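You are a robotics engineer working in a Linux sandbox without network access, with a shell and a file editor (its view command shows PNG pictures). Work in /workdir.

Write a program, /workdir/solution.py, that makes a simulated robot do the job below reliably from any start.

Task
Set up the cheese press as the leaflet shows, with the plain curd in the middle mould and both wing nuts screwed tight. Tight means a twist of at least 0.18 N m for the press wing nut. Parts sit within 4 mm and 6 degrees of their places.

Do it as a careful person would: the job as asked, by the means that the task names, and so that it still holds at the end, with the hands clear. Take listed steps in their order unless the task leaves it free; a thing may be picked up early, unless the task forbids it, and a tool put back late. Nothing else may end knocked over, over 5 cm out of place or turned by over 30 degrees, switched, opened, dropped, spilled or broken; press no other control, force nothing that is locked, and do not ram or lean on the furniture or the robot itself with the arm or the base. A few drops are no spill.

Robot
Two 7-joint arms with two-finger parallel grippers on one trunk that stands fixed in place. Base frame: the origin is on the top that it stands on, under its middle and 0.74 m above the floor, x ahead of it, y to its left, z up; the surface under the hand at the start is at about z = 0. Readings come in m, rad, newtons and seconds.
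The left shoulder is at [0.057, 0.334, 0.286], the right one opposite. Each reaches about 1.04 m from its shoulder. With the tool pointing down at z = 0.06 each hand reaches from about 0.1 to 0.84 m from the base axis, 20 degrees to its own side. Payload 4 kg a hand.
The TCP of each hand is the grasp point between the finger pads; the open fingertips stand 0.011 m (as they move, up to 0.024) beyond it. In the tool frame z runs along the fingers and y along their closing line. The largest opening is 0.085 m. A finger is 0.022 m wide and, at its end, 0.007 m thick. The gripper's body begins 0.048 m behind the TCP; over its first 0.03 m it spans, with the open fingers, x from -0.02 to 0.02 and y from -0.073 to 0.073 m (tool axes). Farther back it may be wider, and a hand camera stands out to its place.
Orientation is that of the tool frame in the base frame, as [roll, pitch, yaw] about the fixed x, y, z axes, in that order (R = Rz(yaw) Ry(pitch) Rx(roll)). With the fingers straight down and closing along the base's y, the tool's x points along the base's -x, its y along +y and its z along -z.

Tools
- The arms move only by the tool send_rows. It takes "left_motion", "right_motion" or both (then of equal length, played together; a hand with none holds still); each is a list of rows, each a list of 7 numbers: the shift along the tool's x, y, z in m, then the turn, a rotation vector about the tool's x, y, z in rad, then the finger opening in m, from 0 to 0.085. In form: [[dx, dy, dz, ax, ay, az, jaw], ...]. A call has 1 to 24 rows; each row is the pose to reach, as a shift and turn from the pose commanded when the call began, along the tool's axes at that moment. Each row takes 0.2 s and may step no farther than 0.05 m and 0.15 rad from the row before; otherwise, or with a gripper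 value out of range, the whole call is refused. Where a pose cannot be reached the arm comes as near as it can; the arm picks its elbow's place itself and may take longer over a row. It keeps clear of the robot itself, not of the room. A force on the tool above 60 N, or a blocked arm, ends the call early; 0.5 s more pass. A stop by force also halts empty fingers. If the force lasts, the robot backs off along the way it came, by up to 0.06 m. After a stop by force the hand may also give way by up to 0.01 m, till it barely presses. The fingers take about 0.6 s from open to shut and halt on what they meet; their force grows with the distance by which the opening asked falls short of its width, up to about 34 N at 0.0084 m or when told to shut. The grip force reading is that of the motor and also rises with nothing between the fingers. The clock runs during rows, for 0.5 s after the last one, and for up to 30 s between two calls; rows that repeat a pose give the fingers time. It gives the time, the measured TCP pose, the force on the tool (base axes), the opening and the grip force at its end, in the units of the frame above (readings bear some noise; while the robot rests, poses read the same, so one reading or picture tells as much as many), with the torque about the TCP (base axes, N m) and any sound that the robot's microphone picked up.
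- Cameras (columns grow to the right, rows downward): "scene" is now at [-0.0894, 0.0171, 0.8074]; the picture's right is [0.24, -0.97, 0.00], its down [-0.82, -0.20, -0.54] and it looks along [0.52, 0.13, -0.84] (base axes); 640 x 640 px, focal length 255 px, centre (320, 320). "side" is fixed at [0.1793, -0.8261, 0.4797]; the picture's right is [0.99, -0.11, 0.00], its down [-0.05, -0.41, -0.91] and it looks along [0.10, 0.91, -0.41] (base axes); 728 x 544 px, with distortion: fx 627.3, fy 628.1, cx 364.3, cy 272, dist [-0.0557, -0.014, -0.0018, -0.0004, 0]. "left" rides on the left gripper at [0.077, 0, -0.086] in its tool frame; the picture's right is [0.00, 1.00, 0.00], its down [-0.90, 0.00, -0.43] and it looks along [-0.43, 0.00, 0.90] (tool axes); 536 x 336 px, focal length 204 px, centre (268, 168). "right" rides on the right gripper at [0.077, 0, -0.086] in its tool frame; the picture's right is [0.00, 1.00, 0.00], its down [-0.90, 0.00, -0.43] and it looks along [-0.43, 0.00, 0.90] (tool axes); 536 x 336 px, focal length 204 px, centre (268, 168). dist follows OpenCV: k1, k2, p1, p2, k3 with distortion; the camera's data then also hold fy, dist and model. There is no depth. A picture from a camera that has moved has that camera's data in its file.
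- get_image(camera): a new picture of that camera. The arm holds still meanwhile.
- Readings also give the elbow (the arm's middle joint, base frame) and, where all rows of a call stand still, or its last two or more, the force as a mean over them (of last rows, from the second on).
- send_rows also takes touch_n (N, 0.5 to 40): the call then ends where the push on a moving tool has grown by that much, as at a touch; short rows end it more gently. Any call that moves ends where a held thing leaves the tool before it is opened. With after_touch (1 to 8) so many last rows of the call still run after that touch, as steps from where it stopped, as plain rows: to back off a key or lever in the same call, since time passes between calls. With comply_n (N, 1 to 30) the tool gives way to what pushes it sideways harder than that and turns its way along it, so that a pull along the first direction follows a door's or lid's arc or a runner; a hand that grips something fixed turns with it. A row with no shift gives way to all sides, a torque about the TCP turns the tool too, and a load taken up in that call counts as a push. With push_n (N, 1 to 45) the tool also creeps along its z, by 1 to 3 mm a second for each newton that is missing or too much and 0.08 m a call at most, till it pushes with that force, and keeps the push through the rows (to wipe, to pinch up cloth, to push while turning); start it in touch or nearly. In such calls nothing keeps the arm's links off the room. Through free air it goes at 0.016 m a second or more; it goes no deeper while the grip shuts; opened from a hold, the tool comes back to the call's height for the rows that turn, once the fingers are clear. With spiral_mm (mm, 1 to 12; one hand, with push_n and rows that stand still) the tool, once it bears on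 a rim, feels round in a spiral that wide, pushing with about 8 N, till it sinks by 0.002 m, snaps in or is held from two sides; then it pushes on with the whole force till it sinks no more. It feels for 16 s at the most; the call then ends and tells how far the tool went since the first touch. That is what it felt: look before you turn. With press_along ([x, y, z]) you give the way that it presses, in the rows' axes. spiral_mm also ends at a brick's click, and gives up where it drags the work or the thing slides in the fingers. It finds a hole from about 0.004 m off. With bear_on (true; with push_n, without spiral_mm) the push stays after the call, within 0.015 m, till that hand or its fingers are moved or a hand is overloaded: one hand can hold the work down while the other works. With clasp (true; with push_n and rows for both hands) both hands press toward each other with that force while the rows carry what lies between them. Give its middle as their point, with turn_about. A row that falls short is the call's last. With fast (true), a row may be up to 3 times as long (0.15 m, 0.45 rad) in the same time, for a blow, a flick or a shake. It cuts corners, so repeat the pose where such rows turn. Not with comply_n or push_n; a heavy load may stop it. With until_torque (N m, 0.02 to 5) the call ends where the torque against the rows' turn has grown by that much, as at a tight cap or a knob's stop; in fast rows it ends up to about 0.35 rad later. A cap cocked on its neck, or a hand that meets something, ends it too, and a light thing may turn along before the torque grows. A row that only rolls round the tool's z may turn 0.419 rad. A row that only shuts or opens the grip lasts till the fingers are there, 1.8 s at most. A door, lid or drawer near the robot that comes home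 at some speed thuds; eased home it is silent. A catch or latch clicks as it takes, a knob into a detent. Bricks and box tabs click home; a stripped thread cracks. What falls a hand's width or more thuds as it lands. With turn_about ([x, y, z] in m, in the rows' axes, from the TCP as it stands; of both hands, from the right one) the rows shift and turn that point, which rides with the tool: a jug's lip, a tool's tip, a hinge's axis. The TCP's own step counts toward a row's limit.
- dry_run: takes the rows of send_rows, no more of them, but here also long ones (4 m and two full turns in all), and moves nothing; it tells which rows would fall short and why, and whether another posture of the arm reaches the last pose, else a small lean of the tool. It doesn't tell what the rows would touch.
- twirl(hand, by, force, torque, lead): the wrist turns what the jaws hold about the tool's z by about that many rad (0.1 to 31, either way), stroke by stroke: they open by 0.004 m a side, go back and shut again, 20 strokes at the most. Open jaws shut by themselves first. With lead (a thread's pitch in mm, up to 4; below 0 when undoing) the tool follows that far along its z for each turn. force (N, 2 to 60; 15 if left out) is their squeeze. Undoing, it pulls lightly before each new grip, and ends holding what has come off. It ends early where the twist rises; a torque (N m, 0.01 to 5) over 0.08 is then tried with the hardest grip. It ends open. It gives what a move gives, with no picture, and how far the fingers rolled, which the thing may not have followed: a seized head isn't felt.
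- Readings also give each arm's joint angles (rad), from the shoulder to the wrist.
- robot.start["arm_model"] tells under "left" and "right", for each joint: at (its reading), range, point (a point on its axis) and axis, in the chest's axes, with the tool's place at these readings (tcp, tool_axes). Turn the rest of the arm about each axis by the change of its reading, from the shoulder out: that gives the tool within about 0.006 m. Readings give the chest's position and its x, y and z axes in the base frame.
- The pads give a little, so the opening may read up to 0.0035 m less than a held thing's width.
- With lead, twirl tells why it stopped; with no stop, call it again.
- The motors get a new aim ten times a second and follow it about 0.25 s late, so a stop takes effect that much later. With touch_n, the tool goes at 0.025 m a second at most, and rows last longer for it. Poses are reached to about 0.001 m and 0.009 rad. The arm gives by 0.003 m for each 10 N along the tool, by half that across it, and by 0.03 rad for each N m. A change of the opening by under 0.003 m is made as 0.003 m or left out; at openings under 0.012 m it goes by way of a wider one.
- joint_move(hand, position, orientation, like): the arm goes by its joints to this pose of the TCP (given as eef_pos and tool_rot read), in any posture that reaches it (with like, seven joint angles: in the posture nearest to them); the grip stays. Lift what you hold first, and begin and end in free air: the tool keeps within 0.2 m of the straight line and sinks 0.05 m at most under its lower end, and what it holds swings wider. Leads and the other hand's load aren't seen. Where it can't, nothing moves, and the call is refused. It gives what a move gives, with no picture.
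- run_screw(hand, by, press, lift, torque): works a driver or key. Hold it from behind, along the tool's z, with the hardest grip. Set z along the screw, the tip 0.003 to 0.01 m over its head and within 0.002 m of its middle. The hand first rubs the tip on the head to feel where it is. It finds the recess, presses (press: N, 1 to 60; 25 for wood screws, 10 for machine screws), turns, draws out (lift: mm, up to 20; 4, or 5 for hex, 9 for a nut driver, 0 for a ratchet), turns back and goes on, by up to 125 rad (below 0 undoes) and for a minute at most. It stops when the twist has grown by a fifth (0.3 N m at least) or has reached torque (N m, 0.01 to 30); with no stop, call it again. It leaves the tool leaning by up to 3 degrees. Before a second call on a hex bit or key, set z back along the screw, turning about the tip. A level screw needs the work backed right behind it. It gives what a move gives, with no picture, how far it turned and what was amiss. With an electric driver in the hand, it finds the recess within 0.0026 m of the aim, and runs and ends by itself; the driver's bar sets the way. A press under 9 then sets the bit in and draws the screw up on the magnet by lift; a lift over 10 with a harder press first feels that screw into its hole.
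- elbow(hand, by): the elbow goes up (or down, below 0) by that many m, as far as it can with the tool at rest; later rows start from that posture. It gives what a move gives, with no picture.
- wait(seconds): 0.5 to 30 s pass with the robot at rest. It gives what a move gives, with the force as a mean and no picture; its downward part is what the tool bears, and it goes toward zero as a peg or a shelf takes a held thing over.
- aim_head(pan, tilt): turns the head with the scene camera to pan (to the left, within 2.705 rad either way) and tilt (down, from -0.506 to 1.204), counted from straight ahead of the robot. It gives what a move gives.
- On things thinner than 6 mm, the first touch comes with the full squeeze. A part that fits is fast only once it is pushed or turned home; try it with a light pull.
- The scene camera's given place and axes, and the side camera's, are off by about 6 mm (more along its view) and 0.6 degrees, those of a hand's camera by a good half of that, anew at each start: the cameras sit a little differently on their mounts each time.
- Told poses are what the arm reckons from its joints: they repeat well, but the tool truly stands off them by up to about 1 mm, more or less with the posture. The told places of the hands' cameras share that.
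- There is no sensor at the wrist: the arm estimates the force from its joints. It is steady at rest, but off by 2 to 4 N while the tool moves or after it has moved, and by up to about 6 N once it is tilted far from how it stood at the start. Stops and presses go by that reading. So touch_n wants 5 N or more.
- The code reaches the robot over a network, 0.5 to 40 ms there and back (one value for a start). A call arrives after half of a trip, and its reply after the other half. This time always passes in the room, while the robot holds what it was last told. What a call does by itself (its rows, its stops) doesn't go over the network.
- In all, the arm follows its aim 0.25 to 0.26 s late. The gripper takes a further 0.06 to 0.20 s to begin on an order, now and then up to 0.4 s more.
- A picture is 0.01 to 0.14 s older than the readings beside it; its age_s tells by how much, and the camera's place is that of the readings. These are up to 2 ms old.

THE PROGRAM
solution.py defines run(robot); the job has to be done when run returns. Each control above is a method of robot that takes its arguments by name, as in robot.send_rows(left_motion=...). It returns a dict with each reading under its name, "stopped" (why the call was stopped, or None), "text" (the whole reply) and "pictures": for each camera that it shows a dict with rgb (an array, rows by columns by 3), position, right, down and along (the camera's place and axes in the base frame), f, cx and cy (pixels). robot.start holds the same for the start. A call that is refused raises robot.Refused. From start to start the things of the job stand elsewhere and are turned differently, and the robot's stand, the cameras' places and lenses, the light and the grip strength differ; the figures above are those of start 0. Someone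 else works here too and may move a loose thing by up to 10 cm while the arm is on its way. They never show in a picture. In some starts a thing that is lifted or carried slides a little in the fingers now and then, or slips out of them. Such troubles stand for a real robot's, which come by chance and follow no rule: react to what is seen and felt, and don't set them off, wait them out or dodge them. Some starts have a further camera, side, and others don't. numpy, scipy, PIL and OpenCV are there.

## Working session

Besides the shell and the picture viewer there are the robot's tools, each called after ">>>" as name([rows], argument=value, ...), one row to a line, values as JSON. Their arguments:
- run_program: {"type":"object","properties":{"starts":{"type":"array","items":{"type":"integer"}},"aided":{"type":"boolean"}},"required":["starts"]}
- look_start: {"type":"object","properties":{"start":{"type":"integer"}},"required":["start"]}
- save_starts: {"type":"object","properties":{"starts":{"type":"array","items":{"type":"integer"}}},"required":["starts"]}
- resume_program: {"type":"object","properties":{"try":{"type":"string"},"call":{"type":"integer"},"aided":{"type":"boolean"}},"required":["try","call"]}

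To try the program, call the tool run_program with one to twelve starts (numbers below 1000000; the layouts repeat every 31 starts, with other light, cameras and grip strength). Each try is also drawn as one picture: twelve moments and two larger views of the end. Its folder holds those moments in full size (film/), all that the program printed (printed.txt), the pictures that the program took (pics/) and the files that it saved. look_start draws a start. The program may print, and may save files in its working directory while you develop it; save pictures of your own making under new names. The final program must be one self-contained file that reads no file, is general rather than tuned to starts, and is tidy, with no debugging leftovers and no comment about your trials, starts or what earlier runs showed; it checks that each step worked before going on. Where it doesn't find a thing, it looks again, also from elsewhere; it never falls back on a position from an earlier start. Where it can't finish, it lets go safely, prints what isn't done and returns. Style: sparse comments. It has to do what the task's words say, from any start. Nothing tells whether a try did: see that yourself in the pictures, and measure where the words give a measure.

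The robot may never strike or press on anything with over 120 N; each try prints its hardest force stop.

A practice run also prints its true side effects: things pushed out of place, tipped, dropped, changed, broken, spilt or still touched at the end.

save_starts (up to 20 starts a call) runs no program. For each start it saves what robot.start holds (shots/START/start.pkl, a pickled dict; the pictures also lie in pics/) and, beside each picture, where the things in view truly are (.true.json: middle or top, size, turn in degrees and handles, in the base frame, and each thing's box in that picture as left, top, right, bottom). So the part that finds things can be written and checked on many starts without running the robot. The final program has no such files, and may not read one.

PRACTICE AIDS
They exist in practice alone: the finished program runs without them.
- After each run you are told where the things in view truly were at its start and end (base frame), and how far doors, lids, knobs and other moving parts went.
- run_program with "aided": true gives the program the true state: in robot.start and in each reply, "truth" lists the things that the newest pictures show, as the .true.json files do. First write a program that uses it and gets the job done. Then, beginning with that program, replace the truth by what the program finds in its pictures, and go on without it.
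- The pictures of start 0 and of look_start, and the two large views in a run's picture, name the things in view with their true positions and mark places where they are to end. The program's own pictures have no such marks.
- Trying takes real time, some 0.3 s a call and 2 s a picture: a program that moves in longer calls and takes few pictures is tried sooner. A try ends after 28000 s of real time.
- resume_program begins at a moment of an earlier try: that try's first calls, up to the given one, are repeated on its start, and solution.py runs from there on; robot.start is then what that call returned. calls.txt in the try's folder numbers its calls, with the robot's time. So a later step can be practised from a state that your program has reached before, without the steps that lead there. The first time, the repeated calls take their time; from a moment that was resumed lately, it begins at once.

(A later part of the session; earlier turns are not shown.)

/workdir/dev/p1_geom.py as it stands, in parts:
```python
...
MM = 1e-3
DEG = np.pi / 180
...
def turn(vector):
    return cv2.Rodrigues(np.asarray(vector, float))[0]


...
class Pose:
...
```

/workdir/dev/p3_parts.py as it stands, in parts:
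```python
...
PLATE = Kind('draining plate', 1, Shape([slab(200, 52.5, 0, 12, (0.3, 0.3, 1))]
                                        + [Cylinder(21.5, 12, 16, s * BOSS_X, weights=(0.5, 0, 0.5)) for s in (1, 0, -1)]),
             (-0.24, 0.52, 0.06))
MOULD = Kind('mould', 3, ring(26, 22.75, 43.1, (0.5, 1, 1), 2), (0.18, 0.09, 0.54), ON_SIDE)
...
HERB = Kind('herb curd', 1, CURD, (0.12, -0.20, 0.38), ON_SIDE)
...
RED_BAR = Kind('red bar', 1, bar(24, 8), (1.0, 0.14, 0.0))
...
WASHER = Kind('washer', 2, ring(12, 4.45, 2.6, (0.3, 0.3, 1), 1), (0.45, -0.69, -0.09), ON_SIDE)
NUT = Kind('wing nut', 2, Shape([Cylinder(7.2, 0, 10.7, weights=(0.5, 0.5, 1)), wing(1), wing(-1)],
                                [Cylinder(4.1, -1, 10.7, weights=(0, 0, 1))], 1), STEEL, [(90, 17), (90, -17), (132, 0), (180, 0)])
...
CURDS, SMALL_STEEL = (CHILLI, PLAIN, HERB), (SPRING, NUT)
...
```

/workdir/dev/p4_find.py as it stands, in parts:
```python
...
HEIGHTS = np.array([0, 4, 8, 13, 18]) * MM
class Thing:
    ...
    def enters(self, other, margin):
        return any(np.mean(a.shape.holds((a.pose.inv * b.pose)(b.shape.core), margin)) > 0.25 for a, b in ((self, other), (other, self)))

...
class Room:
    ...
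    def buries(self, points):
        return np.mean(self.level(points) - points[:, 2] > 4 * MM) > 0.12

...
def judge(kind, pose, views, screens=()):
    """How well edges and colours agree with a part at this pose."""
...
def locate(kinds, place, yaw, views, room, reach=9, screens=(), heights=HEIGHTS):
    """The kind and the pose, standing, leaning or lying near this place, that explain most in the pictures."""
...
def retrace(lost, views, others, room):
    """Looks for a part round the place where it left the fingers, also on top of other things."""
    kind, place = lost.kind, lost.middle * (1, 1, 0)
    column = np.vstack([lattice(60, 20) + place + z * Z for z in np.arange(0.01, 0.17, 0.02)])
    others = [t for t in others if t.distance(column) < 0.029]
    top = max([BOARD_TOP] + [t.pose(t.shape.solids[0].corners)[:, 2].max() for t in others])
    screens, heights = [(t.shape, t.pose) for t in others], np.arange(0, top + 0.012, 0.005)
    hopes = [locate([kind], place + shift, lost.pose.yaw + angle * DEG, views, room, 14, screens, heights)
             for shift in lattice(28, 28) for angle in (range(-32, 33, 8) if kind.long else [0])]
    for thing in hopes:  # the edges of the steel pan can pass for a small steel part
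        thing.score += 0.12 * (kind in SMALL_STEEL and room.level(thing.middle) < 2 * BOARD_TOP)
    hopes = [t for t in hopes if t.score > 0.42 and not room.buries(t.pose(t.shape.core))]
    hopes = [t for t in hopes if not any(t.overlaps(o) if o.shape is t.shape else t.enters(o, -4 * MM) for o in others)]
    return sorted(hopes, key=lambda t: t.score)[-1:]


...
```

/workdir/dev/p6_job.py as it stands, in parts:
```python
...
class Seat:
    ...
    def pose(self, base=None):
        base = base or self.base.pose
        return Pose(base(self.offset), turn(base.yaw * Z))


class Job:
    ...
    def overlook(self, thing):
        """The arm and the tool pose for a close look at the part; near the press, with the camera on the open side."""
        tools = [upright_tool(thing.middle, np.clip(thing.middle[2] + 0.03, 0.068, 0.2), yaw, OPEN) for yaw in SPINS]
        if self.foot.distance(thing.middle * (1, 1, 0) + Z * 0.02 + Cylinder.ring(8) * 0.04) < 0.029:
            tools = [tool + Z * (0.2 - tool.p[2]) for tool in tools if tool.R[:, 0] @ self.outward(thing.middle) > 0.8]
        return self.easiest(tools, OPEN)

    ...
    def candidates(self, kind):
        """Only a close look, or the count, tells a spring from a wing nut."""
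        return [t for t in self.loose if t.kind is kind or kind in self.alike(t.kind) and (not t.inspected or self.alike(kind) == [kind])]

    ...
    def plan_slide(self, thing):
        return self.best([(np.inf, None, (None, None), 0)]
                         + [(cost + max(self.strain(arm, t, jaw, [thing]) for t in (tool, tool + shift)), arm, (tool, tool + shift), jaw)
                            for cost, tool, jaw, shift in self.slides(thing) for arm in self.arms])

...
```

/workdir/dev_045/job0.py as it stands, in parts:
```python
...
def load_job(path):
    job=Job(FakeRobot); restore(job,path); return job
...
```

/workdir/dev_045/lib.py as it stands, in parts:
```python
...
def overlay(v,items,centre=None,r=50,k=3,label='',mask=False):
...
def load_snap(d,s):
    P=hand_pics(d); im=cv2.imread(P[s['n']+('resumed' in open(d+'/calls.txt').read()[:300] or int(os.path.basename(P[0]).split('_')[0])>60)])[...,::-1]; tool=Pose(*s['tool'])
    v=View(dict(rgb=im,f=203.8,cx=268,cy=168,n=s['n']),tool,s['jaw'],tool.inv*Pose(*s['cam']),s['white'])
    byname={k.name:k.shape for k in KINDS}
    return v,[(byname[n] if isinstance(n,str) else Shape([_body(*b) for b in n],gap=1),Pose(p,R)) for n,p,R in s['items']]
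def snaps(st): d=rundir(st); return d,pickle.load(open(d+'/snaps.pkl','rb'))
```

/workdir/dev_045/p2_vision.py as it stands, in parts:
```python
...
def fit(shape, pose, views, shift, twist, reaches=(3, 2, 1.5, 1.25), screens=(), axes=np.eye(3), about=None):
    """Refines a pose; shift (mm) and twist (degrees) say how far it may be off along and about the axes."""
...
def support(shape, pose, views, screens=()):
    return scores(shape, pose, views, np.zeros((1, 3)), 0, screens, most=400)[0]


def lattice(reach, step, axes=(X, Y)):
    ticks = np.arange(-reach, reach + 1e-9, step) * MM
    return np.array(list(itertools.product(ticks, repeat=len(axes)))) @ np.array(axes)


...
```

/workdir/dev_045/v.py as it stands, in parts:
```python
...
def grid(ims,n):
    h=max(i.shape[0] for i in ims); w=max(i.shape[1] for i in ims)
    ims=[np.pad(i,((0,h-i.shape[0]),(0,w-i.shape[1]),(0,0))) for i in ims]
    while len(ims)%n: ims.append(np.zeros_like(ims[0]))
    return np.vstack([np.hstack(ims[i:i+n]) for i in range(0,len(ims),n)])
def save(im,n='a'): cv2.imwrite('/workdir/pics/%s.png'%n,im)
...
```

```bash
cd /workdir; grep -v "steady\|  dry\|there \|  foot\|in hand" runs/050_start3037/log.txt | cut -c1-175 | sed 's/array//g; s/wing nut/nut/g; s/  */ /g' | sed -n '13,100p'
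```

```text
1089 seen nut 0.64 moved [-0.39 -0.2 0.55] z 8.5 tilt 0.0
1096 grip 15.5 [ 0.42 -0.56 0.08] F 28.4 jaw 6.0
1098 ######## lay end cost 4 [ 379.32 -167.13 31.99]
1125 retraced []
1151 stock [('wing nu', 380, -160, 16, 0, 0.34)]
1151 plan right cost 93.0 lean 0 [ 0.38 -0.16 0.03] [0.66 2.13 0.5 2.01]
1154 shift cost 47.3 ('left', ([ 0., 1., 10.]), '15', ([ 0.38, -0.25, 0.04]), '15')
1164 seen nut 0.41 moved [-0.11 0.55 0.39] z 7.8 tilt 0.0
1168 shift cost 48.1 ('left', ([ 0., 1., 10.]), '15', ([ 0.38, -0.25, 0.04]), '15')
1170 slide right cost 30.1 lean 40 jaw 4 [ 421.25 -173.36 33.86] [-70. 0.01 0. ]
1179 slid False [ 0.25 -0.04 -0.26] [-70.8 0. 0.3] [ 0. -0.6 -0.2] w 4.0
1183 plan right cost 2.8 lean 0 [ 0.31 -0.16 0.03] [0.6 2.33 0.4 1.69]
1194 seen nut 0.41 moved [11.15 -0.77 2.81] z 10.8 tilt 0.0
1194 TROUBLE the nut lies otherwise than it seemed [(0.0853, 0.0), (0.0853, 0.0)]
1200 plan right cost 43.3 lean 0 [ 0.32 -0.16 0.04] [0.6 2.3 0.42 1.79]
1201 shift cost 2.9 ('right', ([-18., 0., 11.]), '0', ([ 0.37, -0.24, 0.04]), '0')
1207 seen nut 0.46 moved [ 1.13 -0.21 -3.41] z 6.7 tilt 0.0
1208 shift cost 3.0 ('right', ([-18., 0., 11.]), '0', ([ 0.37, -0.24, 0.04]), '0')
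1216 grip 3.7 [-0.02 0.1 0.43] F 31.3 jaw 0.0
1223 set down [ 0.38 -0.25 0.02]
1224 plan right cost 2.0 lean 0 [ 0.38 -0.25 0.03] [0.63 2.23 0.45 1.41]
1230 seen nut 0.50 moved [ 0.51 -0.25 0.49] z 8.4 tilt 0.0
1237 grip 15.5 [-0.36 0.06 -0.09] F 29.6 jaw 6.0
1238 ######## lay side cost 152 [ 446.33 -100.13 31.99]
1248 seat [ 0.57 -0.15 0.11] -0.00 support [0.55 0.55 0.34]
1250 settle 1 [ 0.38 0.04 -0.44 0.38 0.04 -0.44]
1251 on rod [-0.15 0.07 -2.84] tool tilt 1.2 nut tilt 0.1
1252 turned [ 0.55 0.27 -3.34] [-1.3 -1.9 5.4] -0.49 0.0155
1254 pulled [0. 0. 0.] [-0.7 -1.3 -0.4]
1262 nut [-0.65 -0.02 0.25] z 157.5 yaw -2 judge 0.53
1262 == tighten
1269 nut [-0.3 -0.31 -1.89] z 156.6 yaw -0 judge 0.45
1278 stroke False 3.90 total 1.2 w 15.5 [ 0.2 0.15 -0.68] [-2.1 -2.6 0.2] q7 -1.28
1284 stroke False 3.15 total 2.2 w 15.5 [ 0.2 0.15 -0.18] [ 1.3 -1.5 -0.5] q7 -1.57
1290 stroke False 3.14 total 3.2 w 15.5 [ 0.1 0.05 -0.18] [ 1.1 1.9 -1.4] q7 -1.75
1296 stroke False 3.13 total 4.2 w 15.5 [ 0.4 -0.25 -0.48] [ 0.8 -0.7 -2.9] q7 -1.77
1302 stroke False 3.15 total 5.2 w 15.5 [ 0.2 -0.05 -0.78] [-0.3 -2.5 -2.5] q7 -1.79
1308 stroke False 3.14 total 6.2 w 15.5 [-0.2 -0.15 -0.28] [ 1.7 -0.9 -2.9] q7 -1.81
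1314 stroke False 3.14 total 7.2 w 15.5 [-0.2 -0.05 -0.38] [ 0.7 -1.2 -2.7] q7 -1.83
1323 nut [-0.32 -0.13 -0.3 ] z 157.1 yaw -0 judge 0.47
1332 stroke False 3.88 total 1.2 w 15.5 [ 0.37 -0.21 -0.38] [ 0.7 -1.6 0.2] q7 -1.67
1338 stroke False 3.14 total 2.2 w 15.5 [ 0.37 -0.31 -0.08] [-0.2 -1.7 -0.6] q7 -1.79
1343 roll True 0.42 twist 0.00 w 15.5
1344 roll False 0.14 twist 0.00 w 15.5
1345 roll False 0.14 twist 0.00 w 15.5
1346 roll False 0.14 twist 0.00 w 15.5
1347 roll False 0.14 twist 0.00 w 15.5
1349 stroke False 3.14 total 3.2 w 15.5 [ 0.17 0.09 -0.18] [-0.6 -1.7 -0.8] q7 -1.81
1355 stroke False 3.14 total 4.2 w 15.5 [ 0.57 -0.21 -1.08] [ 1.3 -0.8 -2.2] q7 -1.85
1361 stroke False 3.14 total 5.2 w 15.5 [ 0.27 -0.11 -0.28] [ 0.9 -0.2 -3.8] q7 -1.87
1367 stroke False 3.15 total 6.2 w 15.5 [ 0.37 -0.21 -0.28] [ 1.2 0.9 -1.2] q7 -1.90
1373 stroke False 3.14 total 7.2 w 15.5 [ 0.07 -0.01 -0.08] [ 0.8 -2.4 0.2] q7 -1.92
1379 stroke False 3.14 total 8.2 w 15.5 [ 0.07 0.09 -0.38] [-0.4 -2.9 0. ] q7 -1.93
1385 stroke False 3.14 total 9.2 w 15.5 [-0.03 -0.01 -0.58] [ 0.1 -1.4 -3.3] q7 -1.92
1391 stroke False 3.14 total 10.2 w 15.5 [-0.13 -0.11 -0.28] [ 0.1 -2.8 0.4] q7 -1.91
1396 roll True 1.79 twist 0.00 w 15.5
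1397 roll False 0.13 twist 0.00 w 15.5
1398 roll False 0.14 twist 0.00 w 15.5
1399 roll False 0.14 twist 0.00 w 15.5
1400 roll False 0.14 twist 0.00 w 15.2
1402 stroke False 3.14 total 11.2 w 14.3 [-0.03 -0.31 -0.78] [ 0.4 -0.6 -0.5] q7 -1.94
1407 roll True 0.35 twist 0.00 w 14.9
1411 roll True 0.02 twist 0.00 w 14.9
1415 roll True 0.00 twist 0.03 w 14.9
1419 roll True 0.01 twist 0.13 w 14.9
1423 roll True 0.01 twist 0.23 w 14.9
1427 roll True 0.01 twist 0.23 w 15.2
1431 roll True 0.00 twist 0.23 w 14.9
1435 roll True 0.00 twist 0.36 w 15.2
1435 stroke True 0.40 total 11.4 w 15.2 [ 0.17 -0.01 0.02] [ 0.5 -2.1 0. ] q7 0.41
1443 nut [-0.21 0.12 1.22] z 153.4 yaw 1 judge 0.49
1452 stroke False 3.16 total 1.0 w 15.5 [ 0.3 -0.31 -0.78] [ 0.7 -1.1 -2.4] q7 -1.89
1457 roll True 1.31 twist 0.00 w 15.5
1458 roll False 0.13 twist 0.00 w 15.5
1459 roll False 0.14 twist 0.00 w 15.5
1460 roll False 0.14 twist 0.00 w 15.5
1461 roll False 0.14 twist 0.00 w 15.5
1463 stroke False 3.15 total 2.0 w 15.5 [-0.1 -0.01 -0.38] [0.3 0.9 0.2] q7 -1.91
1468 roll True 2.00 twist 0.00 w 15.5
1469 roll False 0.13 twist 0.00 w 15.5
1470 roll False 0.14 twist 0.00 w 15.5
1471 roll False 0.14 twist 0.00 w 15.5
1472 roll False 0.14 twist 0.00 w 15.5
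1474 stroke False 3.13 total 3.0 w 15.5 [ 0.1 -0.11 -0.18] [-0.5 -2.1 0.4] q7 -1.92
1479 roll True 1.41 twist 0.00 w 14.9
1483 roll True 0.03 twist 0.04 w 14.9
1487 roll True 0.01 twist 0.08 w 14.9
1491 roll True 0.00 twist 0.08 w 14.9
```

```bash
cd /workdir; cat > /tmp/w/t_rt.py <<'EOF'
from dev.job0 import *
import dev.lib
d,S=snaps('050_start3037')
L=[load_snap(d,s) for s in S if s['name'].startswith('retrace') and s['call']==1125]
V=[l[0] for l in L]; lost=Thing(NUT,L[0][1][0][1]); print(lost.middle/MM,len(V))
job=load_job('045_start3037/state1037.pkl'); job.loose=[]
others=job.fitted; screens=[(t.shape,t.pose) for t in others]
for heights in (np.arange(0,0.18,0.005),HEIGHTS):
  for sh in lattice(28,28)[:5]:
    t=locate([NUT],lost.middle*(1,1,0)+sh,0,V,job.room,14,screens,heights)
    print(sh/MM,t.middle/MM,'%.0f %.2f'%(t.pose.tilt/DEG,t.score),job.room.buries(t.pose(t.shape.core)),[o.kind.name for o in others if t.enters(o,-4*MM)])
p=Pose((0.380,-0.160,0.008),turn(0*Z)); p=fit(NUT.shape,p,V[:2],3,(0.1,0.1,6),(2,1.5,1.25),screens)
print(p.p/MM,judge(NUT,p,V[:2],screens),judge(NUT,p,V,screens),support(NUT.shape,p,V[:2],screens),[judge(NUT,p,[v],screens) for v in V])
save(grid([overlay(v,[],p.p,40,4) for v in V],4))
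EOF
./py /tmp/w/t_rt.py; sed -n '/^def search/,/^def /p;/def apart_from/,/^$/p' dev/p2_vision.py
```

```text
[ 379.64 -166.67   32.07] 4
[-28. -28.   0.] [ 342.31 -184.32  113.66] 0 0.01 False []
[-28.   0.   0.] [ 364.54 -160.37   19.05] 18 0.06 False []
[-28.  28.   0.] [ 365.27 -132.58  138.27] 0 0.02 False []
[  0. -28.   0.] [ 394.51 -180.12   17.53] 0 0.00 False []
[0. 0. 0.] [ 380.96 -157.53   20.71] 174 0.15 True []
[-28. -28.   0.] [ 364.89 -180.18   24.45] 131 0.00 False []
[-28.   0.   0.] [ 365.08 -154.56   24.65] 176 0.22 False []
[-28.  28.   0.] [ 358.52 -150.42   13.91] 18 0.13 True []
[  0. -28.   0.] [ 394.47 -180.2    24.76] 176 0.00 False []
[0. 0. 0.] [ 380.04 -159.39   16.2 ] 0 0.36 False []
[ 379.5  -159.84    8.15] 0.3510671160358028 0.3179266958723926 0.4657460100725495 [np.float64(0.3170722626299708), np.float64(0.3656561474552617), np.float64(0.12862229375031567), np.float64(0.09525260358205542)]
    def apart_from(self, things):
        """The same picture without the glitter that these things account for."""
        view = copy.copy(self)
        for thing in things:
            view.glitter = view.glitter * ~self.silhouette(thing.shape, thing.pose, 2)
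        return view

def search(shape, poses, views, shifts, spread=1, screens=(), masked=True):
    """Each pose at its best shift, with its score, the best first."""
    found = []
    for pose in poses:
        s = scores(shape, pose, views, shifts, spread, screens, masked)
        found.append((s.max(), pose + shifts[s.argmax()]))
    return sorted(found, key=lambda f: -f[0])
```

View /workdir/pics/a.png

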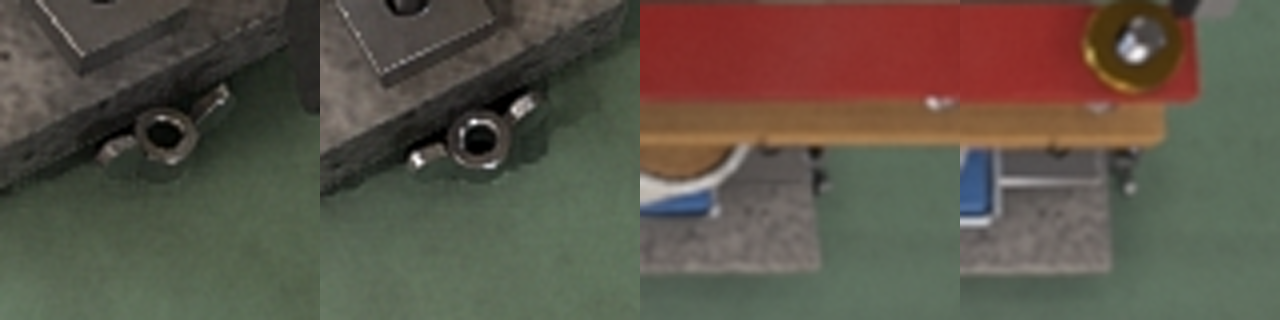

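```bash
cd /workdir; cat > /tmp/w/e51.py <<'EOF'
from dev.ed import ed
ed('p4_find.py','''    screens, heights = [(t.shape, t.pose) for t in others], np.arange(0, top + 0.012, 0.005)
''','''    screens, layers = [(t.shape, t.pose) for t in others], [np.arange(0, top + 0.012, 0.005)] + [HEIGHTS] * (kind in SMALL_STEEL)
''')
ed('p4_find.py','''             for shift in lattice(28, 28) for angle in (range(-32, 33, 8) if kind.long else [0])]
''','''             for heights in layers for shift in lattice(28, 28) for angle in (range(-32, 33, 8) if kind.long else [0])]
''')
EOF
./py /tmp/w/e51.py; cat >> /tmp/w/t_rt.py <<'EOF'
print([(t.middle/MM,t.score) for t in retrace(lost,V,others,job.room)])
# long part slide and other kinds plan without error
job=load_job('045_start3038/state86.pkl'); job.feasible=lambda *a:True
for t in job.loose:
    if t.kind in (PLATE,MOULD,HERB,WASHER,RED_BAR) :
        t0=time.time(); c=job.plan_slide(t); print(t.kind.name,'%.1f'%c[0],c[1] and (c[2][1].p-c[2][0].p)/MM,c[3],job.overlook(t)[0].name,'%.0fs'%(time.time()-t0))
EOF
./py /tmp/w/t_rt.py | tail -10; ./mk dev/x_dev.py
```

```text
[ 379.5  -159.84    8.15] 0.3510671160358028 0.3179266958723926 0.4657460100725495 [np.float64(0.3170722626299708), np.float64(0.3656561474552617), np.float64(0.12862229375031567), np.float64(0.09525260358205542)]
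[(array([ 380.01, -159.41,   16.22]), np.float64(0.47711872207263595))]
red bar inf None 0 left 1s
draining plate 2.3 [-17.68  17.68   0.  ] 0.004 left 2s
herb curd 2.6 [ -9.57 -23.1   -0.  ] 0.004 left 4s
mould 2.7 [ 17.68 -17.68  -0.  ] 0.004 right 4s
mould 2.6 [-17.68 -17.68  -0.  ] 0.004 right 4s
mould 2.5 [25. -0. -0.] 0.004 right 3s
washer 2.7 [23.1  -9.57 -0.  ] 0.004 left 3s
washer 2.6 [-23.1   -9.57   0.  ] 0.004 right 6s
2095 solution.py
```

```bash
cd /workdir && ls && wc -l solution.py dev/p*.py && cat mk
```

```text
__pycache__
dev
dev_031
dev_034
dev_041
dev_043
dev_045
lg
mk
pics
py
runs
sh
shots
solution.py
start0
summ.py
tr
  2095 solution.py
    40 dev/p15_grip.py
   196 dev/p1_geom.py
   175 dev/p2_vision.py
    92 dev/p3_parts.py
   279 dev/p4_find.py
   230 dev/p5_arm.py
  1011 dev/p6_job.py
  4118 total
#!/bin/bash
# mk [extra files]; env R=run/stateN.pkl resumes
cd /workdir; files=$(python -c "
import glob,os
print(' '.join(sorted(glob.glob('dev/p[0-9]*.py'),key=lambda f:float('0.'+os.path.basename(f)[1:].split('_')[0]))))")
cat $files "$@" > solution.py; [ -n "$R" ] && sed -i "s|^RESUME = None|RESUME = '$R'|" solution.py; python -m py_compile solution.py && wc -l solution.py
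```

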